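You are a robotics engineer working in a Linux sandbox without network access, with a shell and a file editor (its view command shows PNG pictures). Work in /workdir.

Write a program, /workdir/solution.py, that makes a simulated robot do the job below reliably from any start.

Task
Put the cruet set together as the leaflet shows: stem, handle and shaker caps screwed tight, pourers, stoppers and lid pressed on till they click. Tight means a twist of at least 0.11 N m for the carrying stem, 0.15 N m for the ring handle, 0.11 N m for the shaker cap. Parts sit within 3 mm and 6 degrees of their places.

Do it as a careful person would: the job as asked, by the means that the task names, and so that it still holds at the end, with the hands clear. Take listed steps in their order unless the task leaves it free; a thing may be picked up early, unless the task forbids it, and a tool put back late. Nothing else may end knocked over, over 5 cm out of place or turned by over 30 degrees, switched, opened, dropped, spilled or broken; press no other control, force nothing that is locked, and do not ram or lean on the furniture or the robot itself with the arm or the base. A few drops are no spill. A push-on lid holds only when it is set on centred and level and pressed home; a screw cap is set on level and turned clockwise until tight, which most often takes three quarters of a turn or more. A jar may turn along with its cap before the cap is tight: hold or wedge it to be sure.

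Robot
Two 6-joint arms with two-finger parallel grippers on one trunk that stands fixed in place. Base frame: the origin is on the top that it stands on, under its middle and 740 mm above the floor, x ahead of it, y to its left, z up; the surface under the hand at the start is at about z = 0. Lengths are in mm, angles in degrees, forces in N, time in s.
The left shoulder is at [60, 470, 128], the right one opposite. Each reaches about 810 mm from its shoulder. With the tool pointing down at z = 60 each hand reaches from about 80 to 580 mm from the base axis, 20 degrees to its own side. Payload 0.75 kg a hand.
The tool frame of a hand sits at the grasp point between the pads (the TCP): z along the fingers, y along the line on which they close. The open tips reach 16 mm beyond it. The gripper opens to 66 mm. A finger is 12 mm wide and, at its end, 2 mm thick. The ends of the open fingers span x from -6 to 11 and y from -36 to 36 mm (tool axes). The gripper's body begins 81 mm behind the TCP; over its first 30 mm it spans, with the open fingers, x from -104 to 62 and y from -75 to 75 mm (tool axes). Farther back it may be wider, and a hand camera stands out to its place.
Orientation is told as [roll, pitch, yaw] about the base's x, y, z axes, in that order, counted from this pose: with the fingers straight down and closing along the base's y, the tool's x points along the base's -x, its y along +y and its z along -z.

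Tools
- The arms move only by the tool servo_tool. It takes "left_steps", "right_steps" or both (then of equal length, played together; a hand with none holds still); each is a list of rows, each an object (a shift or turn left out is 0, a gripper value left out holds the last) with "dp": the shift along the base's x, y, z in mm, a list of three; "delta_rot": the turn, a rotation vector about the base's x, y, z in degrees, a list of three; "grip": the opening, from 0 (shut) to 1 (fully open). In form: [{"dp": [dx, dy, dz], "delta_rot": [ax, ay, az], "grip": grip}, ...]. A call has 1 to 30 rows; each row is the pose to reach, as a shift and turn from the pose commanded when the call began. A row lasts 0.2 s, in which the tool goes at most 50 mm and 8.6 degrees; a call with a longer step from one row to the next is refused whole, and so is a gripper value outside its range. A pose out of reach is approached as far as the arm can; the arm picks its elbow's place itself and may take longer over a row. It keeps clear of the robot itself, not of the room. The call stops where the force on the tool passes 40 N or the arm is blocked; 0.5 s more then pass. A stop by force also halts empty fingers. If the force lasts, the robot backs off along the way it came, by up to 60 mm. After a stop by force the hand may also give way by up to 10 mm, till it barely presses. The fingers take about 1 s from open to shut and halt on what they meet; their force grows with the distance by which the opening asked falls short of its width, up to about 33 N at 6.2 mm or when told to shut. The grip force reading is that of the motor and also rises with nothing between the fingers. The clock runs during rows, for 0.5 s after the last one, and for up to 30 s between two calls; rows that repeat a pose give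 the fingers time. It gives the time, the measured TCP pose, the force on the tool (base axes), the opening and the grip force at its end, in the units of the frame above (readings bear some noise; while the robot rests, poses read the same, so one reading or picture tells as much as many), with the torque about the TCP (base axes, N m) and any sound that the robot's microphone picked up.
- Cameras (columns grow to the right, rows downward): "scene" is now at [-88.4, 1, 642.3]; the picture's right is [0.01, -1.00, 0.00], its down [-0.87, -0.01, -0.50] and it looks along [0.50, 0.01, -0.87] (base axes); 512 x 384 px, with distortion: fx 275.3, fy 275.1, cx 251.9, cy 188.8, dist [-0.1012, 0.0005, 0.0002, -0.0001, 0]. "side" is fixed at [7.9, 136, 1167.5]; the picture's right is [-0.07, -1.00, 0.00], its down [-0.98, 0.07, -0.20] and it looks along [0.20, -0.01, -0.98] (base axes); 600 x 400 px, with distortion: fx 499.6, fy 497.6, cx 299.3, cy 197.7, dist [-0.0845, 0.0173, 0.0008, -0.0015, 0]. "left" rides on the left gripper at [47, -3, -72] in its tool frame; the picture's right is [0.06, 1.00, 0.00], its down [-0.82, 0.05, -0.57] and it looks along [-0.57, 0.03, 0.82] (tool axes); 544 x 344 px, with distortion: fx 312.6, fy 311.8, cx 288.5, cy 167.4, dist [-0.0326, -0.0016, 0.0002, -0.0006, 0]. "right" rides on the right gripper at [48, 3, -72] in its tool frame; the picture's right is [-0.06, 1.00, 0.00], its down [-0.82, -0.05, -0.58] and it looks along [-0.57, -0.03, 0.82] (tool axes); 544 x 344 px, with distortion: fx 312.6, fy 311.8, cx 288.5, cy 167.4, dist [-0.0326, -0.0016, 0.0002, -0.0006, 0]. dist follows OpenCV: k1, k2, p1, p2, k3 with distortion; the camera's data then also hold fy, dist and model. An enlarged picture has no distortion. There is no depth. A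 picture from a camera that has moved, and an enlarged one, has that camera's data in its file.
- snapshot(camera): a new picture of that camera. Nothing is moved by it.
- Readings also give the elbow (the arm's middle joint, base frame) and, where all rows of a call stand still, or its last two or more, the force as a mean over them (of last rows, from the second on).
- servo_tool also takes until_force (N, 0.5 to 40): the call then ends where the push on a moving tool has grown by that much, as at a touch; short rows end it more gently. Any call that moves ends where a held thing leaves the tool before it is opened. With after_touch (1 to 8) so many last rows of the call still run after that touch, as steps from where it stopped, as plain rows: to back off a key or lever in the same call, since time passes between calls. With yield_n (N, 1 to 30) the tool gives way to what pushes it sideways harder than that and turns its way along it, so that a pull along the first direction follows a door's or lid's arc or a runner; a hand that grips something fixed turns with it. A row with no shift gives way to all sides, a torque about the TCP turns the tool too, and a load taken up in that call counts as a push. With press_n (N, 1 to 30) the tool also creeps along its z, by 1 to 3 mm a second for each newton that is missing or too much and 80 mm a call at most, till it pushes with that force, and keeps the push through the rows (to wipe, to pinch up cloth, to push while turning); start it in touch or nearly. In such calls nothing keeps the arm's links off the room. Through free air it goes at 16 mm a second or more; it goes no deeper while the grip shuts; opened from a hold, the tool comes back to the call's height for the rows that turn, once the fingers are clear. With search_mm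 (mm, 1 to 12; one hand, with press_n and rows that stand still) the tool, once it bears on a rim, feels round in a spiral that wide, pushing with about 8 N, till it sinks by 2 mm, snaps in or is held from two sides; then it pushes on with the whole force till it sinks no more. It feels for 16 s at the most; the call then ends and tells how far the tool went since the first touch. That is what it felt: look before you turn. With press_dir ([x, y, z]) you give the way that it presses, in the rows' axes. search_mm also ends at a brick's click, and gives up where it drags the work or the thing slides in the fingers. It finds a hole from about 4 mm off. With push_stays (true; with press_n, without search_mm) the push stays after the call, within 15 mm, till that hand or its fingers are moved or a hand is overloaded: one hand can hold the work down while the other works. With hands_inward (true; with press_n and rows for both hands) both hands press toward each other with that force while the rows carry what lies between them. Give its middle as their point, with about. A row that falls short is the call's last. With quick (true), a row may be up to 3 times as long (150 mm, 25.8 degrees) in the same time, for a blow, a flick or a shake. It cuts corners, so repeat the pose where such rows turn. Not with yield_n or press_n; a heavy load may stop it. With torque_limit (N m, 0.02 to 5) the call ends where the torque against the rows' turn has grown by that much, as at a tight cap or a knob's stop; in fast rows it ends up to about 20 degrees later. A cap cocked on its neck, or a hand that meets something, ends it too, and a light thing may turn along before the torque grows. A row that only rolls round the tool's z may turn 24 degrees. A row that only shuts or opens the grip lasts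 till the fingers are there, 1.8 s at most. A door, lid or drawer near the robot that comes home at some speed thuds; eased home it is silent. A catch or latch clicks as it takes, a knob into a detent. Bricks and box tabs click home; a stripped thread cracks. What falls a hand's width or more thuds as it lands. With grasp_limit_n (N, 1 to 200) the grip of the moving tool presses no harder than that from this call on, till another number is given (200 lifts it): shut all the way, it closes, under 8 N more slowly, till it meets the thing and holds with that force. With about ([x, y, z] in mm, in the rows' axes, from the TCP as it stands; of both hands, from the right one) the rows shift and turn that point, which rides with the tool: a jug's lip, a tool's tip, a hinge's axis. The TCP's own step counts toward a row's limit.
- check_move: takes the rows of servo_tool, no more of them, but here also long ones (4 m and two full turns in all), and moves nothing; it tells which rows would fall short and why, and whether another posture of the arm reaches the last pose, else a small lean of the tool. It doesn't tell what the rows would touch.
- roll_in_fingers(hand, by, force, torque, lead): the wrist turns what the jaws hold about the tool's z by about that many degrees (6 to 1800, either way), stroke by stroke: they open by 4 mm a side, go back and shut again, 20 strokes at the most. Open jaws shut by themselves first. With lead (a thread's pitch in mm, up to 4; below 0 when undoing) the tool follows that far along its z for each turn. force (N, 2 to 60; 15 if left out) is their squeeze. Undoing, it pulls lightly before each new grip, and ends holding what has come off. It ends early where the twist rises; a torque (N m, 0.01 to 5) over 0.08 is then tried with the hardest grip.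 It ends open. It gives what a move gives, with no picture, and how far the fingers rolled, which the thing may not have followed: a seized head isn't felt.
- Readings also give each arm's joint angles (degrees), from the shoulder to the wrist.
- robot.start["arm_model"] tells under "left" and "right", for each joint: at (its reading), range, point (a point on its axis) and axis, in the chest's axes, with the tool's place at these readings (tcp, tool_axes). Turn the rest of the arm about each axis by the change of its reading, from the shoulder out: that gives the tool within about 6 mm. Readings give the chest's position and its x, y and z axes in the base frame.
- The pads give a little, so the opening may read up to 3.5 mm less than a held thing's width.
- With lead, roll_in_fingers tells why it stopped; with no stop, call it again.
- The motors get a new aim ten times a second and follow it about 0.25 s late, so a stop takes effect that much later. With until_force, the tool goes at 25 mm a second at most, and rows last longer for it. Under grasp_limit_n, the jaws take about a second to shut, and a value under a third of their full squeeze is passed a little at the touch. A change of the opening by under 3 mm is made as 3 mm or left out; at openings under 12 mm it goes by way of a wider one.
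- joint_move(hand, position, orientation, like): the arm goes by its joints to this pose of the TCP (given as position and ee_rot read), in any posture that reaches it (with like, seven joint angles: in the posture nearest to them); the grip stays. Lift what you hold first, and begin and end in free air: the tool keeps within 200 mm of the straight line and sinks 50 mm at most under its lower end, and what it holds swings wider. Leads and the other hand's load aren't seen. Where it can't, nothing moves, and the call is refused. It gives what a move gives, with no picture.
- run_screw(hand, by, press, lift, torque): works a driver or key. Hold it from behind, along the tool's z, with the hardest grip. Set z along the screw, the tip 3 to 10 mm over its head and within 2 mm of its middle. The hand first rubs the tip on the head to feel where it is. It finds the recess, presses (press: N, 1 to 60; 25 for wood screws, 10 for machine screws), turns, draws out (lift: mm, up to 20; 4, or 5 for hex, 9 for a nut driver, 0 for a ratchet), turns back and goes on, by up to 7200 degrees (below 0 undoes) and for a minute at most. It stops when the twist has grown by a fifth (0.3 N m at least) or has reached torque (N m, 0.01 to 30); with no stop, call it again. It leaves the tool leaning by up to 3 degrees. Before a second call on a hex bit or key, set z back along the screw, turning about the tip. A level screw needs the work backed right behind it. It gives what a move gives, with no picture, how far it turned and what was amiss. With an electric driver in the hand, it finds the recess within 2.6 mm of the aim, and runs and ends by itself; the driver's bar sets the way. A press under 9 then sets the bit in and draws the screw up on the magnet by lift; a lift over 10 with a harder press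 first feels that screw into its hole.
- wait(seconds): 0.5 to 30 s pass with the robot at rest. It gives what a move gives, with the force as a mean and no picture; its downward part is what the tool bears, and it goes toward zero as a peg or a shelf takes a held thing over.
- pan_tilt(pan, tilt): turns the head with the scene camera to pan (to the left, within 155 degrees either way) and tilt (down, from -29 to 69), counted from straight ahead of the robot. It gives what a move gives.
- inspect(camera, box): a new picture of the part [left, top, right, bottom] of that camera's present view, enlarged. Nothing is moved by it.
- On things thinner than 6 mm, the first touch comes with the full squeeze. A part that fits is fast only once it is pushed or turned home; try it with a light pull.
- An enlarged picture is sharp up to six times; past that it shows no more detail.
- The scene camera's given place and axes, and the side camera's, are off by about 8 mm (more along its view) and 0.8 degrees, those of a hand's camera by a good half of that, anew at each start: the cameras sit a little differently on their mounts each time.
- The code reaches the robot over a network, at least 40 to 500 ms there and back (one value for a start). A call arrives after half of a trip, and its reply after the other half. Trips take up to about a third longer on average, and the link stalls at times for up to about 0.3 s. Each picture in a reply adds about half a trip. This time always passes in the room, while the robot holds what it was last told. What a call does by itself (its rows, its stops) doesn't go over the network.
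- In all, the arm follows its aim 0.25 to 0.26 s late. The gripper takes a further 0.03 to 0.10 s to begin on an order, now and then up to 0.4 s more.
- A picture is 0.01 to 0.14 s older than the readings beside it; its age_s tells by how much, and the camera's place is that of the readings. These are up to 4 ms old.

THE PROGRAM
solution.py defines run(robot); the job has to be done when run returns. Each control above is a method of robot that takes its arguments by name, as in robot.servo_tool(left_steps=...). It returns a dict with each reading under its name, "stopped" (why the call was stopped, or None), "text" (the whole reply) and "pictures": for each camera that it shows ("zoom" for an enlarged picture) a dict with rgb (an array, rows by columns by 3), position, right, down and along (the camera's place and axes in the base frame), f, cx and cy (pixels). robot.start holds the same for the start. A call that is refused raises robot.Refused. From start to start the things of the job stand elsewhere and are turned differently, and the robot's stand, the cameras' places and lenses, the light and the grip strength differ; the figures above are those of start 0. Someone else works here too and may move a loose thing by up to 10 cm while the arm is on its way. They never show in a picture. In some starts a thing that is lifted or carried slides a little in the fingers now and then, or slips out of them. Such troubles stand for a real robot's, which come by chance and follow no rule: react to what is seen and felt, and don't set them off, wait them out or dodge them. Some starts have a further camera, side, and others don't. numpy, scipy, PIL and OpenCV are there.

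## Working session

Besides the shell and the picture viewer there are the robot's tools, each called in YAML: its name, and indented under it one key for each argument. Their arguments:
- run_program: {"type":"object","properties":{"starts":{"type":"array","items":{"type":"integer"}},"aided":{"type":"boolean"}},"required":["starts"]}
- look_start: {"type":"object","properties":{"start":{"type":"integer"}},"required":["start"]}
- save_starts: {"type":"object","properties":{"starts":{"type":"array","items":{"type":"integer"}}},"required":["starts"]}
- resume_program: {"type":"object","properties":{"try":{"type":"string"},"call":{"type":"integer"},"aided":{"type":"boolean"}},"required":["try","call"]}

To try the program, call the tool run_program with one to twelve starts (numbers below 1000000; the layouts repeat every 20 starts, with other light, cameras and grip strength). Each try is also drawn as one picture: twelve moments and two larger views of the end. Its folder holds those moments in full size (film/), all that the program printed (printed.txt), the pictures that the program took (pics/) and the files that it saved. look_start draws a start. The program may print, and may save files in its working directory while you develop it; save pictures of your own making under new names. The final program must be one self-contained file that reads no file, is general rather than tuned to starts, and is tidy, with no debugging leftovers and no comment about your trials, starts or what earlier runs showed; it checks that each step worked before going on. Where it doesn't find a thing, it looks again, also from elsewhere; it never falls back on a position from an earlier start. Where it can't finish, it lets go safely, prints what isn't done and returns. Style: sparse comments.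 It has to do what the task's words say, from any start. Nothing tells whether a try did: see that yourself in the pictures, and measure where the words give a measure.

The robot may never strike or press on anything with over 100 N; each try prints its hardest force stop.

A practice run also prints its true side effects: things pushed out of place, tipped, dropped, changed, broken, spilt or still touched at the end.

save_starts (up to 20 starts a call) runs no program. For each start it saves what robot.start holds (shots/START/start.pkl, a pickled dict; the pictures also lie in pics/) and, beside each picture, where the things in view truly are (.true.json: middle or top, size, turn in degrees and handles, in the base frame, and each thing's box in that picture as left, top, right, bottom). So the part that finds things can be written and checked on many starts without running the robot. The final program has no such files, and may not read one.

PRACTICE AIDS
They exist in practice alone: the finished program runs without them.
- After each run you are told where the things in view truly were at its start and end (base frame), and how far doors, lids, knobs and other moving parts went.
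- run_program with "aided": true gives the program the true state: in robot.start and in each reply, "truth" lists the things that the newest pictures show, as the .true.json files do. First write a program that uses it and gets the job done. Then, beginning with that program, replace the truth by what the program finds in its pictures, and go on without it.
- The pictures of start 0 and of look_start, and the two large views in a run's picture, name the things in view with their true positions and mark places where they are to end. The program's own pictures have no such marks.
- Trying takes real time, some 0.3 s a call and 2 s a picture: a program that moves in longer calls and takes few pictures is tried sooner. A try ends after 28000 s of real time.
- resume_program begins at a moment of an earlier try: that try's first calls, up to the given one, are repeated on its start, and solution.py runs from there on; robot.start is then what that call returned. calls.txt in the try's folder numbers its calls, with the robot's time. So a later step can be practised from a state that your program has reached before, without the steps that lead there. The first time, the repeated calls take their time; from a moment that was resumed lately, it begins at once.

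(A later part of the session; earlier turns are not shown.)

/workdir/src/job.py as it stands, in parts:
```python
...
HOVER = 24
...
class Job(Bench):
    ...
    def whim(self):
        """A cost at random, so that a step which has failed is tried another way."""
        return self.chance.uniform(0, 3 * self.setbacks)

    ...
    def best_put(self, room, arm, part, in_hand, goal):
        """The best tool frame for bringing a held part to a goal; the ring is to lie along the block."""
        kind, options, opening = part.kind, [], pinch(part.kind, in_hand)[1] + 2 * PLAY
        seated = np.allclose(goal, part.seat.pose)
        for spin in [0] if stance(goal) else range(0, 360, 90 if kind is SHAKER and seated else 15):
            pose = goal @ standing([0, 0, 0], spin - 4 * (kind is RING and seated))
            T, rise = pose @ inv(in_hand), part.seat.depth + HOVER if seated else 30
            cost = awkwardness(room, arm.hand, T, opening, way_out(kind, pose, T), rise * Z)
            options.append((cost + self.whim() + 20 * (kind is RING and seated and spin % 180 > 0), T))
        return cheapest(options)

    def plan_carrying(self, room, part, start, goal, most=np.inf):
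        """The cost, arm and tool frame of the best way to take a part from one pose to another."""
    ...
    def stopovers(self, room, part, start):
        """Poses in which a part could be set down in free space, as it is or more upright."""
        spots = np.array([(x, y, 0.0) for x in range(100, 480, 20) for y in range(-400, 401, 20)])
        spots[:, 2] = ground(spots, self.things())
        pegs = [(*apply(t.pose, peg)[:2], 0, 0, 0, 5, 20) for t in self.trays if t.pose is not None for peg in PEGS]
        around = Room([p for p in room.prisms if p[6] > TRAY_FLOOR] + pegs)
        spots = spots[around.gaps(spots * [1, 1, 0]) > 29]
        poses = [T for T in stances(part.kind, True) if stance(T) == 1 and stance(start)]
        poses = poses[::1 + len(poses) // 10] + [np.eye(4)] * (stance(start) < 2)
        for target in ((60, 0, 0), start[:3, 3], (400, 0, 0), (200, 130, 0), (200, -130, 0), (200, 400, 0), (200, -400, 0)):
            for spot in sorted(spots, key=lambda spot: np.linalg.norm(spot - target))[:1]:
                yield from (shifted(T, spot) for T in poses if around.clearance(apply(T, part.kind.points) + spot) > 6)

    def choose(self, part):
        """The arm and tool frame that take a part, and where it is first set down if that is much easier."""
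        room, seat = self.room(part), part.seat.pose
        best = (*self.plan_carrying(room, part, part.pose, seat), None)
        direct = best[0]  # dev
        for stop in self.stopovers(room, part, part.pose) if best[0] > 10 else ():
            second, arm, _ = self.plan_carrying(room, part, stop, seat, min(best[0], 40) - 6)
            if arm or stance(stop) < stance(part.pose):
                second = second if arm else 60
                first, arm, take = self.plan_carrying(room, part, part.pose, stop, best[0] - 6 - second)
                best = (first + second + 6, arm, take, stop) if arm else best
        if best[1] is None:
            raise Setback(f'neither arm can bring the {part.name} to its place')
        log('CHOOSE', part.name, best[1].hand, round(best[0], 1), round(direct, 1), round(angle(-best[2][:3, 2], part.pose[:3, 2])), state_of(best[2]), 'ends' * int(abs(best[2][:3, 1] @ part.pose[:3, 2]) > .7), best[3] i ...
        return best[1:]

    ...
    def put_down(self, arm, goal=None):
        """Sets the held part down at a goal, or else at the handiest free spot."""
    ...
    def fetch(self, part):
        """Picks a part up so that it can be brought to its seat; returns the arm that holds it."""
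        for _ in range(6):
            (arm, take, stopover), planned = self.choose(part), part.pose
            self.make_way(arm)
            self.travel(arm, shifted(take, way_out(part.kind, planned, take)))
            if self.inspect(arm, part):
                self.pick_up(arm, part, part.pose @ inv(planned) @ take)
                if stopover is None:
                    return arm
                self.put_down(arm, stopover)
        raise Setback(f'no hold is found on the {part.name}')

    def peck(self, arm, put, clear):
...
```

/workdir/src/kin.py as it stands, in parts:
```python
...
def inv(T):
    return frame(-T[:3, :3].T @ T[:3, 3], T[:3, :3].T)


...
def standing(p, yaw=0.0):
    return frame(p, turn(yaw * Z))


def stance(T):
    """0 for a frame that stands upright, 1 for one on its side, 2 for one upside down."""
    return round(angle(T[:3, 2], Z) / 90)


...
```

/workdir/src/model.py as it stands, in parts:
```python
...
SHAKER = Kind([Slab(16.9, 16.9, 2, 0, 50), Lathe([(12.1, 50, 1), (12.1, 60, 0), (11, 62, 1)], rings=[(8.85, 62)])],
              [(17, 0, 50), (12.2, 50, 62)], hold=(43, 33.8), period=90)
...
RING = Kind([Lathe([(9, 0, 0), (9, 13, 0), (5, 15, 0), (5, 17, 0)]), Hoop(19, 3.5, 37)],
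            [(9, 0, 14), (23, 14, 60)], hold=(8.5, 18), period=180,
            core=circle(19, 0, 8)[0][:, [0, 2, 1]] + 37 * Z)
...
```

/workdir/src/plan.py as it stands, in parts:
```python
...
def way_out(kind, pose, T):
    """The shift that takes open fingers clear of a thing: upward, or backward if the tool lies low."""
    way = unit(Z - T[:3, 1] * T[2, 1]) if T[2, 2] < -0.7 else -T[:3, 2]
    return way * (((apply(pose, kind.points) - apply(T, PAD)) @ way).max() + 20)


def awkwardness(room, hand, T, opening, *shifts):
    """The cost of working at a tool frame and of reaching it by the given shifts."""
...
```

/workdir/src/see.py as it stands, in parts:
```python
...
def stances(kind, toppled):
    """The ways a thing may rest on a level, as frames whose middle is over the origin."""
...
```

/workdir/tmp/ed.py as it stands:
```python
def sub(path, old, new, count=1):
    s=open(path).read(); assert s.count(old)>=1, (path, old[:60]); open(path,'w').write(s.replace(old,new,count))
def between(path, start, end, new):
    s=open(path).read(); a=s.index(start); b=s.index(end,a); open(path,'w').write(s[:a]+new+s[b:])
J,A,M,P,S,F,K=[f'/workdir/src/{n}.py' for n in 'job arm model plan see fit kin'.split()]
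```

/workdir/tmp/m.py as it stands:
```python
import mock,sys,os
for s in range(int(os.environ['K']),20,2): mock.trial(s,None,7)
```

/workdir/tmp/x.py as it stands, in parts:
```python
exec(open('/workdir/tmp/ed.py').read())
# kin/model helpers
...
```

```bash
cd /workdir; grep -h CHOOSE runs/02[034]_start*/trace.txt | awk '{c=$0; for(i=1;i<=NF;i++) if($i=="left"||$i=="right"){cost=$(i+1)}; if (cost>6 || $0 !~ /False$/) print}' | cut -c1-170 | head -50
```

```text
CHOOSE stem left -5 0.2 0.0 0.5 [377.1 142.2  68.4  -0.1   0.   -5. ] [253.1 -26.7  99.5 -71.2   0.   -5. ]
CHOOSE oil cruet left 15 1.0 0.0 1.2 [356.2 254.6  57.6  79.1   0.   15. ] [172.9 -48.4  66.6 128.5   0.   15. ]
CHOOSE vinegar cruet right 10 0.4 0.0 0.0 [ 369.6 -329.7   53.9   93.6   -0.    10. ] [301.1 -33.5  63.  -34.3   0.   10. ]
CHOOSE oil pourer left -5 0.2 0.0 0.9 [275.6 263.1  34.5  30.    0.   -5. ] [174.3 -55.2 136.5 -81.6   0.   -5. ]
CHOOSE vinegar pourer right -69 6.0 1.1 0.1 [ 269.2 -324.4   28.1 -123.3   -9.    21.2] [303.9 -40.8 116.8 121.9   0.  -69. ]
CHOOSE oil stopper left -10 0.7 0.0 0.1 [273.3 205.4  28.3  -0.    0.  -10. ] [174.1 -54.2 153.8 -81.5   0.  -10. ]
CHOOSE vinegar stopper right 69 0.0 1.6 0.0 [ 314.1 -309.7   23.9  -61.9    0.   -20.9] [303.3 -42.4 131.3 -64.3   0.   69. ]
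CHOOSE stem left -25 4.3 0.0 0.9 [479.3 147.5  67.9  -0.    0.  -25. ] [368.  -67.5  98.9 -62.1   0.  -25. ]
CHOOSE oil cruet left 30 4.0 0.0 1.2 [463.9 264.3  56.1 100.8   0.   30. ] [421.  -53.5  65.   96.8   0.   30. ]
CHOOSE vinegar cruet right 10 0.4 0.0 0.0 [ 457.9 -342.4   54.    90.     0.    10. ] [ 301.9 -106.3   63.   156.8    0.    10. ]
CHOOSE oil pourer left 75 0.2 9.6 2.3 [353.7 284.9  29.   41.5  17.  -15. ] [427.7 -49.6 125.8  65.1   0.   75. ]
CHOOSE vinegar pourer right 0 0.0 0.0 0.0 [ 380.  -361.8   34.3    0.     0.     0. ] [ 306.1 -106.4  123.4   66.8    0.     0. ]
CHOOSE oil stopper left 75 0.2 1.0 0.0 [413.3 189.   24.1  -2.6   0.  -15. ] [424.2 -48.6 143.1  81.8   0.   75. ]
CHOOSE oil stopper left 63 0.1 2.5 0.3 [467.7 250.4  23.6   2.3   0.  -27. ] [421.  -49.2 145.6  96.8   0.   63. ]
CHOOSE oil stopper left 81 0.8 11.8 1.8 [ 477.6  250.7   23.6 -177.5    0.    -9.5] [427.4 -49.3 141.8  66.8   0.   81. ]
CHOOSE vinegar stopper right 87 1.6 2.7 0.7 [ 427.4 -282.8   24.3 -125.4    0.    -2.9] [ 293.1 -109.2  127.5 -173.2    0.    87. ]
CHOOSE salt shaker left 15 1.0 0.0 1.8 [303.5 269.8  57.8 -88.1   0.   15. ] [397.8   8.6  67.6 111.9   0.   15. ]
CHOOSE salt shaker left -15 1.6 0.1 3.0 [301.8 275.6  59.7 -88.7   0.  -15. ] [392.1  12.4  68.4 -65.4  -0.  -15. ]
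CHOOSE pepper shaker right 15 1.0 0.0 0.1 [ 300.1 -364.4   55.9   -1.4    0.    15. ] [270.9 -39.9  67.6 114.6   0.   15. ]
CHOOSE salt cap left -10 0.7 0.2 0.3 [ 304.7  214.8   24.7 -135.     0.   -10. ] [392.6  11.4  86.5 -65.5   0.  -10. ]
CHOOSE pepper cap right 0 0.0 0.0 0.0 [ 295.2 -302.2   24.6    0.     0.     0. ] [266.3 -36.4  86.4 162.4   0.    0. ]
CHOOSE pot left 10 0.4 0.0 0.2 [308.3 152.2  71.9   4.3   0.   10. ] [324.8  -7.8  82.  164.4   0.   10. ]
CHOOSE lid right 10 0.4 0.0 0.6 [ 298.  -239.8   29.9    0.     0.    10. ] [325.9   2.  101.  177.2   0.   10. ]
CHOOSE ring right 10 0.4 1.1 1.2 [ 470.  -252.5   24.   -90.2    0.    10. ] [363.1 -62.6 175.5 -81.8   0.   10. ]
CHOOSE stem left -5 0.2 0.0 0.2 [417.8 193.2  68.7  60.    0.   -5. ] [341.5  32.4  99.5 -58.7   0.   -5. ]
CHOOSE oil cruet left 10 0.4 0.0 0.0 [397.4 306.   58.1  90.    0.   10. ] [ 277.9   76.7   67.  -159.4    0.    10. ]
CHOOSE vinegar cruet right 20 1.8 0.0 0.7 [ 405.3 -289.2   53.7   90.8    0.    20. ] [396.   20.9  62.1 -84.3  -0.   20. ]
CHOOSE oil pourer left -99 10.3 16.4 1.1 [ 288.1  323.9   29.2 -123.9   17.    -8.9] [ 288.6   88.   123.5 -128.8   -0.   -99. ]
CHOOSE oil pourer left -99 10.3 17.0 1.6 [ 288.3  322.4   28.9 -123.4   17.    -6. ] [ 288.6   88.1  123.5 -128.8   -0.   -99. ]
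CHOOSE oil pourer left -99 10.3 10.9 1.6 [ 282.5  327.1   29.7 -120.6    9.    -9. ] [268.2  78.6 123.5  -1.8   0.  -99. ]
CHOOSE stem left -5 0.2 0.0 0.2 [429.4 241.3  68.8  60.    0.   -5. ] [321.9  22.5  99.5 -64.1   0.   -5. ]
CHOOSE oil cruet left 25 2.8 0.0 1.6 [408.1 316.5  56.5  80.5   0.   25. ] [374.1   7.7  65.6  51.9   0.   25. ]
CHOOSE vinegar cruet right 10 0.4 0.0 0.4 [ 405.3 -246.4   54.1   75.2    0.    10. ] [ 250.8   50.7   63.  -158.1    0.    10. ]
CHOOSE oil pourer left -93 8.8 27.3 1.3 [305.4 385.4  29.7  26.    0.   -2.7] [ 374.9   14.2  124.8 -112.8    0.   -93. ]
CHOOSE oil pourer left -69 6.0 47.4 1.0 [312.1 388.9  26.5  23.5   0.   23.8] [371.5  13.6 129.8 -97.8   0.  -69. ]
CHOOSE vinegar pourer right -10 0.7 0.0 0.3 [ 322.7 -256.7   34.4   30.     0.   -10. ] [253.8  51.5 123.5  66.9   0.  -10. ]
CHOOSE oil stopper left 75 0.2 1.2 0.0 [327.1 271.5  24.1  61.5   0.  -14.9] [374.8  14.1 143.1  67.3   0.   75. ]
CHOOSE oil stopper left 75 0.2 4.2 0.0 [ 326.1  279.3   22.  -111.7    0.   -16. ] [374.8  14.1 143.1  67.3   0.   75. ]
CHOOSE vinegar stopper right 81 0.8 5.2 0.6 [ 321.4 -216.7   23.9 -143.8    9.    -8.9] [256.9  39.9 128.8 -76.9   0.   81. ]
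CHOOSE salt shaker left 15 1.0 0.0 0.5 [250.7 363.1  57.7 -90.5   0.   15. ] [401.6  69.2  67.6  66.9  -0.   15. ]
CHOOSE vinegar pourer right 6.8 18.9 90 [ 277.6 -316.5   29.8   58.     0.    -0.1] (array([ 156.8, -161.6,   13.4]), array([ 0.2, -1. ,  0. ]))
CHOOSE salt shaker left 8.2 8.2 30 [205.7 258.8  56.9   2.1   0.   30. ] False
CHOOSE salt shaker left 9.4 9.4 30 [205.9 257.9  57.7   2.3   0.   30. ] False
CHOOSE oil pourer left 15.8 44.5 90 [ 361.1  279.9   29.2 -143.1   17.     0.1] (array([345.7, 228. ,  17.4]), array([0.8, 0.6, 0. ]))
CHOOSE oil pourer left 31.3 47.8 90 [304.1 380.4  29.5  27.3   9.    0.2] (array([217.5, 126.4,  13.4]), array([-0.9, -0.3,  0. ]))
CHOOSE pepper shaker right 7.2 inf 5 [ 247.3 -249.3   59.1   -7.1    0.     5. ] (array([100.,   0.,   0.]), array([0., 0., 1.]))
CHOOSE pepper cap left 7.1 7.1 35 [ 250.  -180.1   21.8   90.     0.    35. ] False
CHOOSE pepper cap left 9.0 9.0 30 [ 245.4 -181.1   23.7  119.6    0.    30. ] False
CHOOSE pepper cap left 10.4 10.4 40 [ 248.1 -177.2   22.6   89.6    0.    40. ] False
CHOOSE ring right 8.2 8.2 25 [ 430.4 -159.4   23.2  -95.6    0.    25. ] False
```

```bash
cd /workdir && cat > tmp/e.py <<'E'
exec(open('/workdir/tmp/ed.py').read())
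sub(J,"""        seated = np.allclose(goal, part.seat.pose)
        for spin in [0] if stance(goal) else range(0, 360, 90 if kind is SHAKER and seated else 15):
            pose = goal @ standing([0, 0, 0], spin - 4 * (kind is RING and seated))
            T, rise = pose @ inv(in_hand), part.seat.depth + HOVER if seated else 30
            cost = awkwardness(room, arm.hand, T, opening, way_out(kind, pose, T), rise * Z)
            options.append((cost + self.whim() + 20 * (kind is RING and seated and spin % 180 > 0), T))
""","""        seated = np.allclose(goal, part.seat.pose)
        on_stem, rise = kind is RING and seated, part.seat.depth + HOVER if seated else 30
        for spin in [0] if stance(goal) else range(0, 360, 15 if on_stem else kind.period or 15):
            pose = goal @ standing([0, 0, 0], spin - 4 * on_stem)
            T = pose @ inv(in_hand)
            cost = awkwardness(room, arm.hand, T, opening, way_out(kind, pose, T), rise * Z)
            options.append((cost + self.whim() + 20 * (on_stem and spin % 180 > 0), T))
""")
sub(J,"""        poses = poses[::1 + len(poses) // 10] + [np.eye(4)] * (stance(start) < 2)
""","""        poses = poses[::1 + len(poses) // 10] + stances(part.kind, False)[::2] * (stance(start) < 2)
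""")
sub(J,'''    def choose(self, part):
        """The arm and tool frame that take a part, and where it is first set down if that is much easier."""''','''    def choose(self, part, toll):
        """The arm and tool frame that take a part, and where it is first set down if that saves more than the toll."""''')
sub(J,"""part.pose) if best[0] > 10 else ():
            second, arm, _ = self.plan_carrying(room, part, stop, seat, min(best[0], 40) - 6)""","""part.pose) if best[0] > toll + 4 else ():
            second, arm, _ = self.plan_carrying(room, part, stop, seat, min(best[0] - toll, 35))""")
sub(J,"""stop, best[0] - 6 - second)
                best = (first + second + 6, arm, take, stop) if arm else best""","""stop, best[0] - toll - second)
                best = (first + second + toll, arm, take, stop) if arm else best""")
sub(J,"""        for _ in range(6):
            (arm, take, stopover), planned = self.choose(part), part.pose
""","""        toll = 9
        for _ in range(7):
            (arm, take, stopover), planned = self.choose(part, toll), part.pose
""")
sub(J,"""                self.put_down(arm, stopover)
""","""                self.put_down(arm, stopover)
                toll += 8
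""")
E
python3 - < tmp/e.py; python3 build.py src/devhook.py; (K=0 timeout 560 python3 - < tmp/m.py > tmp/m0.txt 2>&1 &) ; K=1 timeout 560 python3 - < tmp/m.py > tmp/m1.txt 2>&1; sleep 10; cat tmp/m0.txt tmp/m1.txt | sed 's/SCREW [a-z]* cap [^]]*\];\?//g'
```

```text
1986 lines
0 None t=979 calls=531 pics=227 cpu=10 salt shaker(l,30) 9;  
2 None t=995 calls=547 pics=232 cpu=25 oil pourer(l,90) 13 ends VIA [417. 222.] (direct 28.5); vinegar stopper(r,88) 9;  
4 None t=964 calls=539 pics=234 cpu=8   ring(r,15) 8; SCREW ring 15.6 r lean -15 [140, 120]
6 None t=939 calls=514 pics=226 cpu=8  
8 None t=1002 calls=534 pics=226 cpu=10 vinegar stopper(r,93) 9;  
10 None t=997 calls=521 pics=226 cpu=10 vinegar stopper(r,83) 12;  
12 None t=942 calls=513 pics=226 cpu=8  
14 None t=959 calls=517 pics=225 cpu=30 oil pourer(l,68) 8; vinegar pourer(r,63) 14; salt shaker(l,30) 9;   ring(r,35) 14
16 None t=1034 calls=559 pics=235 cpu=36 oil stopper(l,90) 14 ends VIA [238. 231.] (direct 98.7); vinegar stopper(r,90) 10  VIA [ 270. -284.] (direct 14.2); salt shaker(l,30) 10;  
18 None t=1004 calls=533 pics=230 cpu=14 vinegar pourer(r,63) 12;   ring(r,15) 13  VIA [160. 120.] (direct 16.4)
1 None t=950 calls=517 pics=226 cpu=8 vinegar stopper(r,83) 13;  
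3 None t=1000 calls=522 pics=225 cpu=11 vinegar pourer(r,68) 11; vinegar stopper(r,83) 12;  
5 None t=1010 calls=539 pics=228 cpu=11 oil stopper(l,88) 12;  
7 None t=945 calls=510 pics=225 cpu=8 vinegar pourer(r,73) 8; vinegar stopper(r,78) 7;  
9 None t=1000 calls=548 pics=234 cpu=18 vinegar pourer(r,90) 9  VIA [ 246. -168.] (direct 15.1); salt shaker(l,0) 15  VIA [200. 120.] (direct 15.5);   ring(r,15) 7
11 None t=1000 calls=541 pics=231 cpu=14 vinegar stopper(r,90) 10  VIA [ 298. -249.] (direct 14.0);  
13 None t=1028 calls=568 pics=239 cpu=36 oil pourer(l,90) 13 ends VIA [297. 262.] (direct 45.9); vinegar stopper(r,90) 10  VIA [ 198. -111.] (direct 17.3);   ring(r,0) 12  VIA [ 200. -100.] (direct 29.4)
15 None t=1041 calls=564 pics=238 cpu=31 oil pourer(l,90) 17  VIA [389. 376.] (direct 19.7); vinegar stopper(r,93) 10; pepper shaker(r,5) 10  VIA [100.   0.] (direct inf);   ring(r,5) 12  VIA [100.   0.] (direct 23.3)
17 None t=946 calls=515 pics=225 cpu=8  
19 None t=939 calls=514 pics=226 cpu=9  
```

run_program:
  starts: [222,224,227,228,229,231,232,233,234,235,236,238]
  aided: true

```text
start 222: the program ran to its end; ended at 1324 s after 859 calls; force stops 0; side effects: none; picture: runs/026_start222/film.png
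truly, at the start (base frame, mm): cruet block middle [350.0, -39.0, 23.0], turned -152.0 degrees; oil cruet middle [466.0, 252.0, 57.0], turned -91.0 degrees; vinegar cruet middle [455.0, -345.0, 50.0], turned -90.0 degrees; salt shaker middle [307.0, 269.0, 35.0], turned -91.0 degrees; pepper shaker middle [295.0, -360.0, 35.0], turned -90.0 degrees; toothpick pot middle [305.0, 147.0, 39.0], turned -91.0 degrees; carrying stem middle [480.0, 147.0, 69.0], turned -91.0 degrees; ring handle middle [470.0, -245.0, 34.0], turned -90.0 degrees; oil pourer middle [361.0, 276.0, 17.0], turned -141.0 degrees; oil stopper middle [420.0, 181.0, 12.0], turned 107.0 degrees; vinegar pourer middle [375.0, -360.0, 24.0], turned -90.0 degrees; vinegar stopper middle [427.0, -278.0, 12.0], turned 34.0 degrees; shaker cap middle [306.0, 209.0, 11.0], turned -91.0 degrees; shaker cap middle [295.0, -300.0, 11.0], turned -90.0 degrees; toothpick lid middle [295.0, -238.0, 14.0], turned -90.0 degrees; parts tray middle [391.0, 208.0, 9.0], turned -91.0 degrees
truly, at the end (base frame, mm): cruet block middle [350.0, -42.0, 23.0], turned -153.0 degrees; oil cruet middle [422.0, -46.0, 66.0], turned -75.0 degrees; vinegar cruet middle [310.0, -103.0, 59.0], turned 19.0 degrees; salt shaker middle [394.0, 17.0, 44.0], turned -156.0 degrees; pepper shaker middle [276.0, -42.0, 44.0], turned 24.0 degrees; toothpick pot middle [335.0, -13.0, 48.0], turned 71.0 degrees; carrying stem middle [366.0, -74.0, 100.0], turned -155.0 degrees; ring handle middle [366.0, -74.0, 185.0], turned -157.0 degrees; oil pourer middle [422.0, -46.0, 125.0], turned 127.0 degrees; oil stopper middle [422.0, -46.0, 140.0], turned 56.0 degrees; vinegar pourer middle [310.0, -103.0, 112.0], turned 10.0 degrees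; vinegar stopper middle [310.0, -103.0, 127.0], turned 175.0 degrees; shaker cap middle [394.0, 17.0, 72.0], turned 114.0 degrees; shaker cap middle [276.0, -42.0, 72.0], turned -111.0 degrees; toothpick lid middle [336.0, -13.0, 86.0], turned 72.0 degrees; parts tray middle [378.0, -301.0, 9.0], turned -90.0 degrees
The cruet set is put together.

start 224: the program ran to its end; ended at 1778 s after 1142 calls; force stops 0; side effects: none; picture: runs/026_start224/film.png
truly, at the start (base frame, mm): cruet block middle [329.0, -15.0, 23.0], turned -87.0 degrees; oil cruet middle [417.0, 246.0, 57.0], turned 73.0 degrees; vinegar cruet middle [416.0, -290.0, 50.0], turned -90.0 degrees; salt shaker middle [255.0, 305.0, 35.0], turned -90.0 degrees; pepper shaker middle [256.0, -304.0, 35.0], turned -90.0 degrees; toothpick pot middle [255.0, 183.0, 39.0], turned -90.0 degrees; carrying stem middle [430.0, 185.0, 69.0], turned -90.0 degrees; ring handle middle [431.0, -190.0, 34.0], turned -90.0 degrees; oil pourer middle [304.0, 290.0, 17.0], turned -129.0 degrees; oil stopper middle [335.0, 245.0, 15.0], turned -90.0 degrees; vinegar pourer middle [336.0, -304.0, 24.0], turned -90.0 degrees; vinegar stopper middle [336.0, -244.0, 15.0], turned -90.0 degrees; shaker cap middle [255.0, 245.0, 11.0], turned -90.0 degrees; shaker cap middle [256.0, -244.0, 11.0], turned -90.0 degrees; toothpick lid middle [256.0, -182.0, 14.0], turned -90.0 degrees; parts tray middle [340.0, 245.0, 9.0], turned -90.0 degrees
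truly, at the end (base frame, mm): cruet block middle [328.0, -17.0, 23.0], turned -88.0 degrees; oil cruet middle [363.0, 47.0, 66.0], turned 43.0 degrees; vinegar cruet middle [367.0, -79.0, 59.0], turned 159.0 degrees; salt shaker middle [293.0, 48.0, 44.0], turned 90.0 degrees; pepper shaker middle [297.0, -84.0, 44.0], turned 89.0 degrees; toothpick pot middle [295.0, -19.0, 48.0], turned 94.0 degrees; carrying stem middle [364.0, -16.0, 100.0], turned -151.0 degrees; ring handle middle [364.0, -16.0, 185.0], turned -95.0 degrees; oil pourer middle [363.0, 47.0, 125.0], turned -98.0 degrees; oil stopper middle [363.0, 47.0, 140.0], turned -134.0 degrees; vinegar pourer middle [367.0, -79.0, 112.0], turned 1.0 degrees; vinegar stopper middle [367.0, -79.0, 127.0], turned 67.0 degrees; shaker cap middle [293.0, 48.0, 72.0], turned -135.0 degrees; shaker cap middle [297.0, -84.0, 72.0], turned -97.0 degrees; toothpick lid middle [295.0, -19.0, 85.0], turned 45.0 degrees; parts tray middle [338.0, -247.0, 9.0], turned -90.0 degrees
The cruet set is put together.

start 227: the program ran to its end; ended at 2562 s after 1709 calls; force stops 0; side effects: none; picture: runs/026_start227/film.png
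truly, at the start (base frame, mm): cruet block middle [278.0, -53.0, 23.0], turned -72.0 degrees; oil cruet middle [356.0, 247.0, 57.0], turned -100.0 degrees; vinegar cruet middle [365.0, -357.0, 50.0], turned -89.0 degrees; salt shaker middle [200.0, 289.0, 35.0], turned -100.0 degrees; pepper shaker middle [205.0, -374.0, 35.0], turned -89.0 degrees; toothpick pot middle [180.0, 169.0, 39.0], turned -100.0 degrees; carrying stem middle [353.0, 141.0, 69.0], turned -100.0 degrees; ring handle middle [379.0, -257.0, 34.0], turned -89.0 degrees; oil pourer middle [299.0, 192.0, 17.0], turned 173.0 degrees; oil stopper middle [241.0, 193.0, 12.0], turned -25.0 degrees; vinegar pourer middle [307.0, -342.0, 17.0], turned 80.0 degrees; vinegar stopper middle [250.0, -300.0, 12.0], turned -58.0 degrees; shaker cap middle [190.0, 230.0, 11.0], turned -100.0 degrees; shaker cap middle [204.0, -314.0, 11.0], turned -89.0 degrees; toothpick lid middle [204.0, -252.0, 14.0], turned -89.0 degrees; parts tray middle [289.0, -313.0, 9.0], turned -89.0 degrees
truly, at the end (base frame, mm): cruet block middle [278.0, -52.0, 23.0], turned -71.0 degrees; oil cruet middle [293.0, 19.0, 66.0], turned 154.0 degrees; vinegar cruet middle [333.0, -99.0, 59.0], turned 174.0 degrees; salt shaker middle [226.0, 0.0, 44.0], turned -164.0 degrees; pepper shaker middle [268.0, -125.0, 44.0], turned 107.0 degrees; toothpick pot middle [246.0, -62.0, 48.0], turned 55.0 degrees; carrying stem middle [312.0, -40.0, 100.0], turned -171.0 degrees; ring handle middle [312.0, -40.0, 185.0], turned 107.0 degrees; oil pourer middle [293.0, 19.0, 125.0], turned 107.0 degrees; oil stopper middle [293.0, 19.0, 140.0], turned 71.0 degrees; vinegar pourer middle [333.0, -99.0, 112.0], turned -161.0 degrees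; vinegar stopper middle [333.0, -99.0, 127.0], turned -91.0 degrees; shaker cap middle [226.0, 0.0, 72.0], turned -10.0 degrees; shaker cap middle [268.0, -125.0, 72.0], turned -26.0 degrees; toothpick lid middle [246.0, -62.0, 85.0], turned 66.0 degrees; parts tray middle [297.0, -312.0, 9.0], turned -89.0 degrees
Setback: the oil cruet does not go into its place
Setback: the oil cruet does not go into its place
Setback: the oil cruet does not go into its place
Setback: the vinegar stopper is not where it was seen
Setback: the fingers do not get down to the vinegar stopper
The cruet set is put together.

start 228: the program ran to its end; ended at 1622 s after 938 calls; force stops 0; side effects: none; picture: runs/026_start228/film.png
truly, at the start (base frame, mm): cruet block middle [235.0, -77.0, 23.0], turned 174.0 degrees; oil cruet middle [355.0, 245.0, 57.0], turned -90.0 degrees; vinegar cruet middle [362.0, -346.0, 50.0], turned -92.0 degrees; salt shaker middle [195.0, 260.0, 35.0], turned -90.0 degrees; pepper shaker middle [202.0, -357.0, 35.0], turned -92.0 degrees; toothpick pot middle [195.0, 138.0, 39.0], turned -90.0 degrees; carrying stem middle [370.0, 140.0, 69.0], turned -90.0 degrees; ring handle middle [380.0, -247.0, 34.0], turned -92.0 degrees; oil pourer middle [275.0, 260.0, 24.0], turned -90.0 degrees; oil stopper middle [279.0, 172.0, 12.0], turned 175.0 degrees; vinegar pourer middle [260.0, -316.0, 17.0], turned 12.0 degrees; vinegar stopper middle [308.0, -292.0, 12.0], turned -6.0 degrees; shaker cap middle [195.0, 200.0, 11.0], turned -90.0 degrees; shaker cap middle [204.0, -297.0, 11.0], turned -92.0 degrees; toothpick lid middle [205.0, -235.0, 14.0], turned -92.0 degrees; leaflet middle [547.0, 233.0, 133.0], turned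 -91.0 degrees
truly, at the end (base frame, mm): cruet block middle [234.0, -80.0, 23.0], turned 173.0 degrees; oil cruet middle [293.0, -124.0, 66.0], turned -95.0 degrees; vinegar cruet middle [167.0, -107.0, 59.0], turned -24.0 degrees; salt shaker middle [304.0, -56.0, 44.0], turned -10.0 degrees; pepper shaker middle [173.0, -39.0, 44.0], turned -9.0 degrees; toothpick pot middle [239.0, -47.0, 48.0], turned -36.0 degrees; carrying stem middle [230.0, -116.0, 100.0], turned 174.0 degrees; ring handle middle [230.0, -116.0, 185.0], turned -19.0 degrees; oil pourer middle [293.0, -124.0, 125.0], turned -7.0 degrees; oil stopper middle [293.0, -124.0, 140.0], turned 50.0 degrees; vinegar pourer middle [167.0, -107.0, 112.0], turned -92.0 degrees; vinegar stopper middle [167.0, -107.0, 127.0], turned -155.0 degrees; shaker cap middle [304.0, -56.0, 72.0], turned 141.0 degrees; shaker cap middle [173.0, -39.0, 72.0], turned -145.0 degrees; toothpick lid middle [239.0, -47.0, 85.0], turned -53.0 degrees; parts tray middle [287.0, -300.0, 9.0], turned -91.0 degrees
The cruet set is put together.

start 229: the program ran to its end; ended at 1419 s after 950 calls; force stops 0; side effects: none; picture: runs/026_start229/film.png
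truly, at the start (base frame, mm): cruet block middle [243.0, -19.0, 23.0], turned 3.0 degrees; oil cruet middle [362.0, 289.0, 57.0], turned -94.0 degrees; vinegar cruet middle [368.0, -295.0, 50.0], turned -90.0 degrees; salt shaker middle [203.0, 315.0, 35.0], turned -94.0 degrees; pepper shaker middle [208.0, -310.0, 35.0], turned -90.0 degrees; toothpick pot middle [195.0, 193.0, 39.0], turned -94.0 degrees; carrying stem middle [370.0, 184.0, 69.0], turned -94.0 degrees; ring handle middle [383.0, -195.0, 34.0], turned -90.0 degrees; oil pourer middle [283.0, 310.0, 24.0], turned -94.0 degrees; oil stopper middle [326.0, 234.0, 12.0], turned -94.0 degrees; vinegar pourer middle [262.0, -319.0, 17.0], turned -64.0 degrees; vinegar stopper middle [288.0, -250.0, 15.0], turned -90.0 degrees; shaker cap middle [199.0, 255.0, 11.0], turned -94.0 degrees; shaker cap middle [208.0, -250.0, 11.0], turned -90.0 degrees; toothpick lid middle [208.0, -188.0, 14.0], turned -90.0 degrees; parts tray middle [293.0, -250.0, 9.0], turned -90.0 degrees
truly, at the end (base frame, mm): cruet block middle [243.0, -17.0, 23.0], turned 3.0 degrees; oil cruet middle [178.0, 15.0, 66.0], turned 74.0 degrees; vinegar cruet middle [304.0, 23.0, 59.0], turned 153.0 degrees; salt shaker middle [178.0, -53.0, 44.0], turned -180.0 degrees; pepper shaker middle [310.0, -47.0, 44.0], turned -179.0 degrees; toothpick pot middle [245.0, -50.0, 48.0], turned 134.0 degrees; carrying stem middle [241.0, 19.0, 100.0], turned 149.0 degrees; ring handle middle [241.0, 19.0, 185.0], turned -10.0 degrees; oil pourer middle [178.0, 15.0, 125.0], turned -91.0 degrees; oil stopper middle [178.0, 15.0, 140.0], turned 124.0 degrees; vinegar pourer middle [304.0, 23.0, 112.0], turned -12.0 degrees; vinegar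 stopper middle [304.0, 23.0, 127.0], turned -3.0 degrees; shaker cap middle [178.0, -53.0, 72.0], turned 67.0 degrees; shaker cap middle [310.0, -47.0, 72.0], turned 46.0 degrees; toothpick lid middle [245.0, -50.0, 85.0], turned -133.0 degrees; parts tray middle [282.0, 251.0, 9.0], turned -94.0 degrees
The cruet set is put together.

start 231: the program ran to its end; ended at 1443 s after 911 calls; force stops 0; side effects: none; picture: runs/026_start231/film.png
truly, at the start (base frame, mm): cruet block middle [241.0, -49.0, 23.0], turned -114.0 degrees; oil cruet middle [342.0, 220.0, 57.0], turned 9.0 degrees; vinegar cruet middle [355.0, -345.0, 50.0], turned -90.0 degrees; salt shaker middle [195.0, 260.0, 35.0], turned -90.0 degrees; pepper shaker middle [195.0, -360.0, 35.0], turned -90.0 degrees; toothpick pot middle [195.0, 138.0, 39.0], turned -90.0 degrees; carrying stem middle [370.0, 140.0, 69.0], turned -90.0 degrees; ring handle middle [370.0, -245.0, 34.0], turned -90.0 degrees; oil pourer middle [275.0, 260.0, 24.0], turned -90.0 degrees; oil stopper middle [249.0, 182.0, 12.0], turned 13.0 degrees; vinegar pourer middle [251.0, -348.0, 17.0], turned -104.0 degrees; vinegar stopper middle [301.0, -278.0, 12.0], turned -127.0 degrees; shaker cap middle [195.0, 200.0, 11.0], turned -90.0 degrees; shaker cap middle [195.0, -300.0, 11.0], turned -90.0 degrees; toothpick lid middle [195.0, -238.0, 14.0], turned -90.0 degrees; parts tray middle [280.0, 200.0, 9.0], turned -90.0 degrees
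truly, at the end (base frame, mm): cruet block middle [241.0, -55.0, 23.0], turned -117.0 degrees; oil cruet middle [301.0, -15.0, 66.0], turned -28.0 degrees; vinegar cruet middle [244.0, -127.0, 59.0], turned 137.0 degrees; salt shaker middle [241.0, 19.0, 44.0], turned 61.0 degrees; pepper shaker middle [182.0, -99.0, 44.0], turned 61.0 degrees; toothpick pot middle [212.0, -40.0, 48.0], turned 108.0 degrees; carrying stem middle [273.0, -71.0, 100.0], turned -178.0 degrees; ring handle middle [273.0, -71.0, 185.0], turned -117.0 degrees; oil pourer middle [301.0, -15.0, 125.0], turned 179.0 degrees; oil stopper middle [301.0, -15.0, 140.0], turned 59.0 degrees; vinegar pourer middle [244.0, -127.0, 112.0], turned 117.0 degrees; vinegar stopper middle [244.0, -127.0, 127.0], turned -177.0 degrees; shaker cap middle [241.0, 19.0, 72.0], turned -163.0 degrees; shaker cap middle [182.0, -99.0, 72.0], turned -120.0 degrees; toothpick lid middle [212.0, -40.0, 85.0], turned 18.0 degrees; parts tray middle [277.0, -301.0, 9.0], turned -90.0 degrees
Setback: the vinegar pourer is not where it was seen
The cruet set is put together.

start 232: the program ran to its end; ended at 1575 s after 880 calls; force stops 0; side effects: none; picture: runs/026_start232/film.png
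truly, at the start (base frame, mm): cruet block middle [265.0, -5.0, 23.0], turned -85.0 degrees; oil cruet middle [351.0, 297.0, 57.0], turned -87.0 degrees; vinegar cruet middle [355.0, -295.0, 50.0], turned -90.0 degrees; salt shaker middle [190.0, 304.0, 35.0], turned -87.0 degrees; pepper shaker middle [195.0, -310.0, 35.0], turned -90.0 degrees; toothpick pot middle [197.0, 182.0, 39.0], turned -87.0 degrees; carrying stem middle [371.0, 193.0, 69.0], turned -87.0 degrees; ring handle middle [370.0, -195.0, 34.0], turned -90.0 degrees; oil pourer middle [313.0, 237.0, 17.0], turned -176.0 degrees; oil stopper middle [273.0, 248.0, 15.0], turned -87.0 degrees; vinegar pourer middle [275.0, -310.0, 24.0], turned -90.0 degrees; vinegar stopper middle [275.0, -250.0, 15.0], turned -90.0 degrees; shaker cap middle [194.0, 244.0, 11.0], turned -87.0 degrees; shaker cap middle [195.0, -250.0, 11.0], turned -90.0 degrees; toothpick lid middle [195.0, -188.0, 14.0], turned -90.0 degrees; parts tray middle [280.0, -250.0, 9.0], turned -90.0 degrees
truly, at the end (base frame, mm): cruet block middle [264.0, -9.0, 23.0], turned -88.0 degrees; oil cruet middle [298.0, 56.0, 66.0], turned -103.0 degrees; vinegar cruet middle [304.0, -71.0, 59.0], turned 160.0 degrees; salt shaker middle [229.0, 55.0, 44.0], turned 90.0 degrees; pepper shaker middle [234.0, -77.0, 44.0], turned 90.0 degrees; toothpick pot middle [231.0, -10.0, 48.0], turned 140.0 degrees; carrying stem middle [300.0, -8.0, 100.0], turned -174.0 degrees; ring handle middle [300.0, -8.0, 185.0], turned -90.0 degrees; oil pourer middle [298.0, 56.0, 125.0], turned 15.0 degrees; oil stopper middle [298.0, 56.0, 140.0], turned -175.0 degrees; vinegar pourer middle [304.0, -71.0, 112.0], turned -132.0 degrees; vinegar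 stopper middle [304.0, -71.0, 127.0], turned -132.0 degrees; shaker cap middle [229.0, 55.0, 72.0], turned -132.0 degrees; shaker cap middle [234.0, -77.0, 72.0], turned -90.0 degrees; toothpick lid middle [231.0, -10.0, 86.0], turned 47.0 degrees; parts tray middle [278.0, -252.0, 9.0], turned -90.0 degrees
The cruet set is put together.

start 233: the program ran to its end; ended at 607 s after 342 calls; force stops 0; side effects: none; picture: runs/026_start233/film.png
truly, at the start (base frame, mm): cruet block middle [325.0, 0.0, 23.0], turned -29.0 degrees; oil cruet middle [405.0, 295.0, 57.0], turned -90.0 degrees; vinegar cruet middle [405.0, -295.0, 50.0], turned -90.0 degrees; salt shaker middle [245.0, 310.0, 35.0], turned -90.0 degrees; pepper shaker middle [245.0, -310.0, 35.0], turned -90.0 degrees; toothpick pot middle [245.0, 188.0, 39.0], turned -90.0 degrees; carrying stem middle [420.0, 190.0, 69.0], turned -90.0 degrees; ring handle middle [420.0, -195.0, 34.0], turned -90.0 degrees; oil pourer middle [298.0, 314.0, 17.0], turned -122.0 degrees; oil stopper middle [385.0, 239.0, 12.0], turned -94.0 degrees; vinegar pourer middle [325.0, -310.0, 24.0], turned -90.0 degrees; vinegar stopper middle [364.0, -219.0, 12.0], turned 3.0 degrees; shaker cap middle [245.0, 250.0, 11.0], turned -90.0 degrees; shaker cap middle [245.0, -250.0, 11.0], turned -90.0 degrees; toothpick lid middle [245.0, -188.0, 14.0], turned -90.0 degrees; parts tray middle [330.0, -250.0, 9.0], turned -90.0 degrees
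truly, at the end (base frame, mm): cruet block middle [325.0, 4.0, 23.0], turned -27.0 degrees; oil cruet middle [284.0, 65.0, 66.0], turned 48.0 degrees; vinegar cruet middle [398.0, 8.0, 59.0], turned 92.0 degrees; salt shaker middle [244.0, 311.0, 35.0], turned -90.0 degrees; pepper shaker middle [245.0, -310.0, 35.0], turned -90.0 degrees; toothpick pot middle [244.0, 189.0, 39.0], turned -90.0 degrees; carrying stem middle [341.0, 36.0, 100.0], turned -146.0 degrees; ring handle middle [420.0, -195.0, 34.0], turned -90.0 degrees; oil pourer middle [194.0, 400.0, 13.0], turned 155.0 degrees; oil stopper middle [386.0, 238.0, 12.0], turned -33.0 degrees; vinegar pourer middle [325.0, -310.0, 24.0], turned -90.0 degrees; vinegar stopper middle [364.0, -217.0, 12.0], turned 109.0 degrees; shaker cap middle [244.0, 251.0, 11.0], turned -90.0 degrees; shaker cap middle [245.0, -250.0, 11.0], turned -90.0 degrees; toothpick lid middle [245.0, -188.0, 14.0], turned -90.0 degrees; parts tray middle [330.0, -250.0, 9.0], turned -90.0 degrees
Setback: the fingers do not get down to the oil pourer
Setback: the fingers do not get down to the oil pourer
Setback: the fingers do not get down to the oil pourer
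Setback: the fingers do not get down to the oil pourer
Setback: the fingers do not get down to the oil pourer
Setback: the fingers do not get down to the oil pourer
Setback: the fingers do not get down to the oil pourer
Not done: oil pourer, vinegar pourer, oil stopper, vinegar stopper, salt shaker, pepper shaker, salt cap, pepper cap, pot, lid, ring

start 234: the program ran to its end; ended at 1790 s after 1267 calls; force stops 0; side effects: none; picture: runs/026_start234/film.png
truly, at the start (base frame, mm): cruet block middle [286.0, -49.0, 23.0], turned -24.0 degrees; oil cruet middle [402.0, 235.0, 57.0], turned -90.0 degrees; vinegar cruet middle [405.0, -345.0, 50.0], turned -90.0 degrees; salt shaker middle [242.0, 249.0, 35.0], turned -90.0 degrees; pepper shaker middle [245.0, -360.0, 35.0], turned -90.0 degrees; toothpick pot middle [243.0, 127.0, 39.0], turned -90.0 degrees; carrying stem middle [418.0, 130.0, 69.0], turned -90.0 degrees; ring handle middle [420.0, -245.0, 34.0], turned -90.0 degrees; oil pourer middle [342.0, 236.0, 17.0], turned 14.0 degrees; oil stopper middle [290.0, 238.0, 12.0], turned 110.0 degrees; vinegar pourer middle [297.0, -384.0, 17.0], turned -148.0 degrees; vinegar stopper middle [301.0, -308.0, 12.0], turned -103.0 degrees; shaker cap middle [242.0, 189.0, 11.0], turned -90.0 degrees; shaker cap middle [245.0, -300.0, 11.0], turned -90.0 degrees; toothpick lid middle [245.0, -238.0, 14.0], turned -90.0 degrees; parts tray middle [327.0, 189.0, 9.0], turned -90.0 degrees
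truly, at the end (base frame, mm): cruet block middle [287.0, -50.0, 23.0], turned -24.0 degrees; oil cruet middle [244.0, 9.0, 66.0], turned 44.0 degrees; vinegar cruet middle [359.0, -42.0, 59.0], turned 132.0 degrees; salt shaker middle [213.0, -53.0, 44.0], turned 65.0 degrees; pepper shaker middle [334.0, -107.0, 44.0], turned 156.0 degrees; toothpick pot middle [237.0, 127.0, 39.0], turned -90.0 degrees; carrying stem middle [302.0, -17.0, 100.0], turned -174.0 degrees; ring handle middle [419.0, -247.0, 34.0], turned -89.0 degrees; oil pourer middle [244.0, 9.0, 125.0], turned 163.0 degrees; oil stopper middle [244.0, 9.0, 140.0], turned 63.0 degrees; vinegar pourer middle [359.0, -42.0, 112.0], turned -148.0 degrees; vinegar stopper middle [359.0, -42.0, 127.0], turned -91.0 degrees; shaker cap middle [234.0, 191.0, 11.0], turned -89.0 degrees; shaker cap middle [244.0, -304.0, 11.0], turned -89.0 degrees; toothpick lid middle [244.0, -242.0, 14.0], turned -89.0 degrees; parts tray middle [329.0, -303.0, 9.0], turned -89.0 degrees
Setback: the oil cruet does not go into its place
Setback: the fingers do not get down to the salt cap
Setback: the salt cap is not where it was seen
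Setback: the salt cap is not where it was seen
Setback: the salt cap is not to be found
Setback: the fingers do not get down to the salt cap
Setback: the fingers do not get down to the salt cap
Setback: the fingers do not get down to the salt cap
Not done: salt cap, pepper cap, pot, lid, ring

start 235: the program ran to its end; ended at 1922 s after 1212 calls; force stops 0; side effects: none; picture: runs/026_start235/film.png
truly, at the start (base frame, mm): cruet block middle [325.0, 56.0, 23.0], turned 161.0 degrees; oil cruet middle [403.0, 305.0, 57.0], turned 42.0 degrees; vinegar cruet middle [397.0, -249.0, 50.0], turned -96.0 degrees; salt shaker middle [245.0, 360.0, 35.0], turned -90.0 degrees; pepper shaker middle [236.0, -246.0, 35.0], turned -96.0 degrees; toothpick pot middle [245.0, 238.0, 39.0], turned -90.0 degrees; carrying stem middle [420.0, 240.0, 69.0], turned -90.0 degrees; ring handle middle [423.0, -151.0, 34.0], turned -96.0 degrees; oil pourer middle [298.0, 379.0, 17.0], turned 116.0 degrees; oil stopper middle [326.0, 271.0, 12.0], turned -21.0 degrees; vinegar pourer middle [315.0, -255.0, 24.0], turned -96.0 degrees; vinegar stopper middle [320.0, -215.0, 12.0], turned 18.0 degrees; shaker cap middle [245.0, 300.0, 11.0], turned -90.0 degrees; shaker cap middle [243.0, -186.0, 11.0], turned -96.0 degrees; toothpick lid middle [249.0, -125.0, 14.0], turned -96.0 degrees; parts tray middle [330.0, 300.0, 9.0], turned -90.0 degrees
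truly, at the end (base frame, mm): cruet block middle [321.0, 58.0, 23.0], turned 159.0 degrees; oil cruet middle [368.0, 3.0, 66.0], turned 11.0 degrees; vinegar cruet middle [250.0, 46.0, 59.0], turned 47.0 degrees; salt shaker middle [395.0, 65.0, 44.0], turned -23.0 degrees; pepper shaker middle [271.0, 112.0, 44.0], turned -23.0 degrees; toothpick pot middle [334.0, 89.0, 48.0], turned -50.0 degrees; carrying stem middle [309.0, 24.0, 100.0], turned -170.0 degrees; ring handle middle [309.0, 24.0, 185.0], turned 162.0 degrees; oil pourer middle [368.0, 3.0, 125.0], turned 6.0 degrees; oil stopper middle [368.0, 3.0, 140.0], turned 91.0 degrees; vinegar pourer middle [250.0, 46.0, 112.0], turned -57.0 degrees; vinegar stopper middle [250.0, 46.0, 127.0], turned -125.0 degrees; shaker cap middle [395.0, 65.0, 72.0], turned -129.0 degrees; shaker cap middle [271.0, 112.0, 72.0], turned 151.0 degrees; toothpick lid middle [334.0, 89.0, 85.0], turned -162.0 degrees; parts tray middle [325.0, 302.0, 9.0], turned -90.0 degrees
Setback: the ring does not go into its place
Setback: the ring cannot be brought to its place as it is held
The cruet set is put together.

start 236: the program ran to its end; ended at 1878 s after 1089 calls; force stops 0; side effects: none; picture: runs/026_start236/film.png
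truly, at the start (base frame, mm): cruet block middle [266.0, -66.0, 23.0], turned -12.0 degrees; oil cruet middle [350.0, 237.0, 57.0], turned -89.0 degrees; vinegar cruet middle [365.0, -341.0, 50.0], turned -87.0 degrees; salt shaker middle [190.0, 250.0, 35.0], turned -89.0 degrees; pepper shaker middle [206.0, -363.0, 35.0], turned -87.0 degrees; toothpick pot middle [191.0, 128.0, 39.0], turned -89.0 degrees; carrying stem middle [366.0, 132.0, 69.0], turned -89.0 degrees; ring handle middle [376.0, -240.0, 34.0], turned -87.0 degrees; oil pourer middle [320.0, 173.0, 17.0], turned -154.0 degrees; oil stopper middle [252.0, 241.0, 12.0], turned 48.0 degrees; vinegar pourer middle [286.0, -360.0, 24.0], turned -87.0 degrees; vinegar stopper middle [280.0, -272.0, 12.0], turned -172.0 degrees; shaker cap middle [190.0, 190.0, 11.0], turned -89.0 degrees; shaker cap middle [203.0, -303.0, 11.0], turned -87.0 degrees; toothpick lid middle [200.0, -241.0, 14.0], turned -87.0 degrees; parts tray middle [288.0, -299.0, 9.0], turned -87.0 degrees
truly, at the end (base frame, mm): cruet block middle [264.0, -66.0, 23.0], turned -10.0 degrees; oil cruet middle [209.0, -20.0, 66.0], turned 68.0 degrees; vinegar cruet middle [333.0, -43.0, 59.0], turned 147.0 degrees; salt shaker middle [193.0, -87.0, 44.0], turned -12.0 degrees; pepper shaker middle [323.0, -111.0, 44.0], turned 167.0 degrees; toothpick pot middle [258.0, -99.0, 48.0], turned -10.0 degrees; carrying stem middle [270.0, -31.0, 100.0], turned -175.0 degrees; ring handle middle [270.0, -31.0, 185.0], turned -9.0 degrees; oil pourer middle [209.0, -20.0, 125.0], turned -178.0 degrees; oil stopper middle [209.0, -20.0, 140.0], turned 39.0 degrees; vinegar pourer middle [333.0, -43.0, 112.0], turned -53.0 degrees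; vinegar stopper middle [333.0, -43.0, 127.0], turned -97.0 degrees; shaker cap middle [193.0, -87.0, 72.0], turned -132.0 degrees; shaker cap middle [323.0, -111.0, 72.0], turned 34.0 degrees; toothpick lid middle [258.0, -99.0, 85.0], turned -144.0 degrees; parts tray middle [285.0, -300.0, 9.0], turned -88.0 degrees
Setback: the salt shaker is not where it was seen
Setback: the salt shaker has shifted too far in the fingers
Setback: the salt shaker has shifted too far in the fingers
The cruet set is put together.

start 238: the program ran to its end; ended at 1640 s after 1084 calls; force stops 0; side effects: none; picture: runs/026_start238/film.png
truly, at the start (base frame, mm): cruet block middle [296.0, -20.0, 23.0], turned -10.0 degrees; oil cruet middle [407.0, 245.0, 57.0], turned -89.0 degrees; vinegar cruet middle [401.0, -317.0, 50.0], turned -86.0 degrees; salt shaker middle [246.0, 257.0, 35.0], turned -89.0 degrees; pepper shaker middle [243.0, -344.0, 35.0], turned -86.0 degrees; toothpick pot middle [248.0, 135.0, 39.0], turned -89.0 degrees; carrying stem middle [423.0, 140.0, 69.0], turned -89.0 degrees; ring handle middle [409.0, -216.0, 34.0], turned -86.0 degrees; oil pourer middle [350.0, 236.0, 17.0], turned -90.0 degrees; oil stopper middle [356.0, 172.0, 12.0], turned -147.0 degrees; vinegar pourer middle [304.0, -320.0, 17.0], turned 100.0 degrees; vinegar stopper middle [344.0, -298.0, 12.0], turned -143.0 degrees; shaker cap middle [247.0, 197.0, 11.0], turned -89.0 degrees; shaker cap middle [239.0, -284.0, 11.0], turned -86.0 degrees; toothpick lid middle [234.0, -222.0, 14.0], turned -86.0 degrees; parts tray middle [323.0, -277.0, 9.0], turned -86.0 degrees
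truly, at the end (base frame, mm): cruet block middle [296.0, -18.0, 23.0], turned -10.0 degrees; oil cruet middle [241.0, 27.0, 66.0], turned 58.0 degrees; vinegar cruet middle [365.0, 6.0, 59.0], turned 126.0 degrees; salt shaker middle [226.0, -40.0, 44.0], turned 78.0 degrees; pepper shaker middle [356.0, -62.0, 44.0], turned 168.0 degrees; toothpick pot middle [291.0, -50.0, 48.0], turned -148.0 degrees; carrying stem middle [302.0, 17.0, 100.0], turned -158.0 degrees; ring handle middle [302.0, 17.0, 185.0], turned -6.0 degrees; oil pourer middle [241.0, 27.0, 125.0], turned 103.0 degrees; oil stopper middle [241.0, 27.0, 140.0], turned 171.0 degrees; vinegar pourer middle [365.0, 6.0, 112.0], turned -113.0 degrees; vinegar stopper middle [365.0, 6.0, 127.0], turned -103.0 degrees; shaker cap middle [226.0, -40.0, 72.0], turned 64.0 degrees; shaker cap middle [356.0, -62.0, 72.0], turned 83.0 degrees; toothpick lid middle [291.0, -50.0, 86.0], turned -140.0 degrees; parts tray middle [322.0, -278.0, 9.0], turned -86.0 degrees
The cruet set is put together.
```

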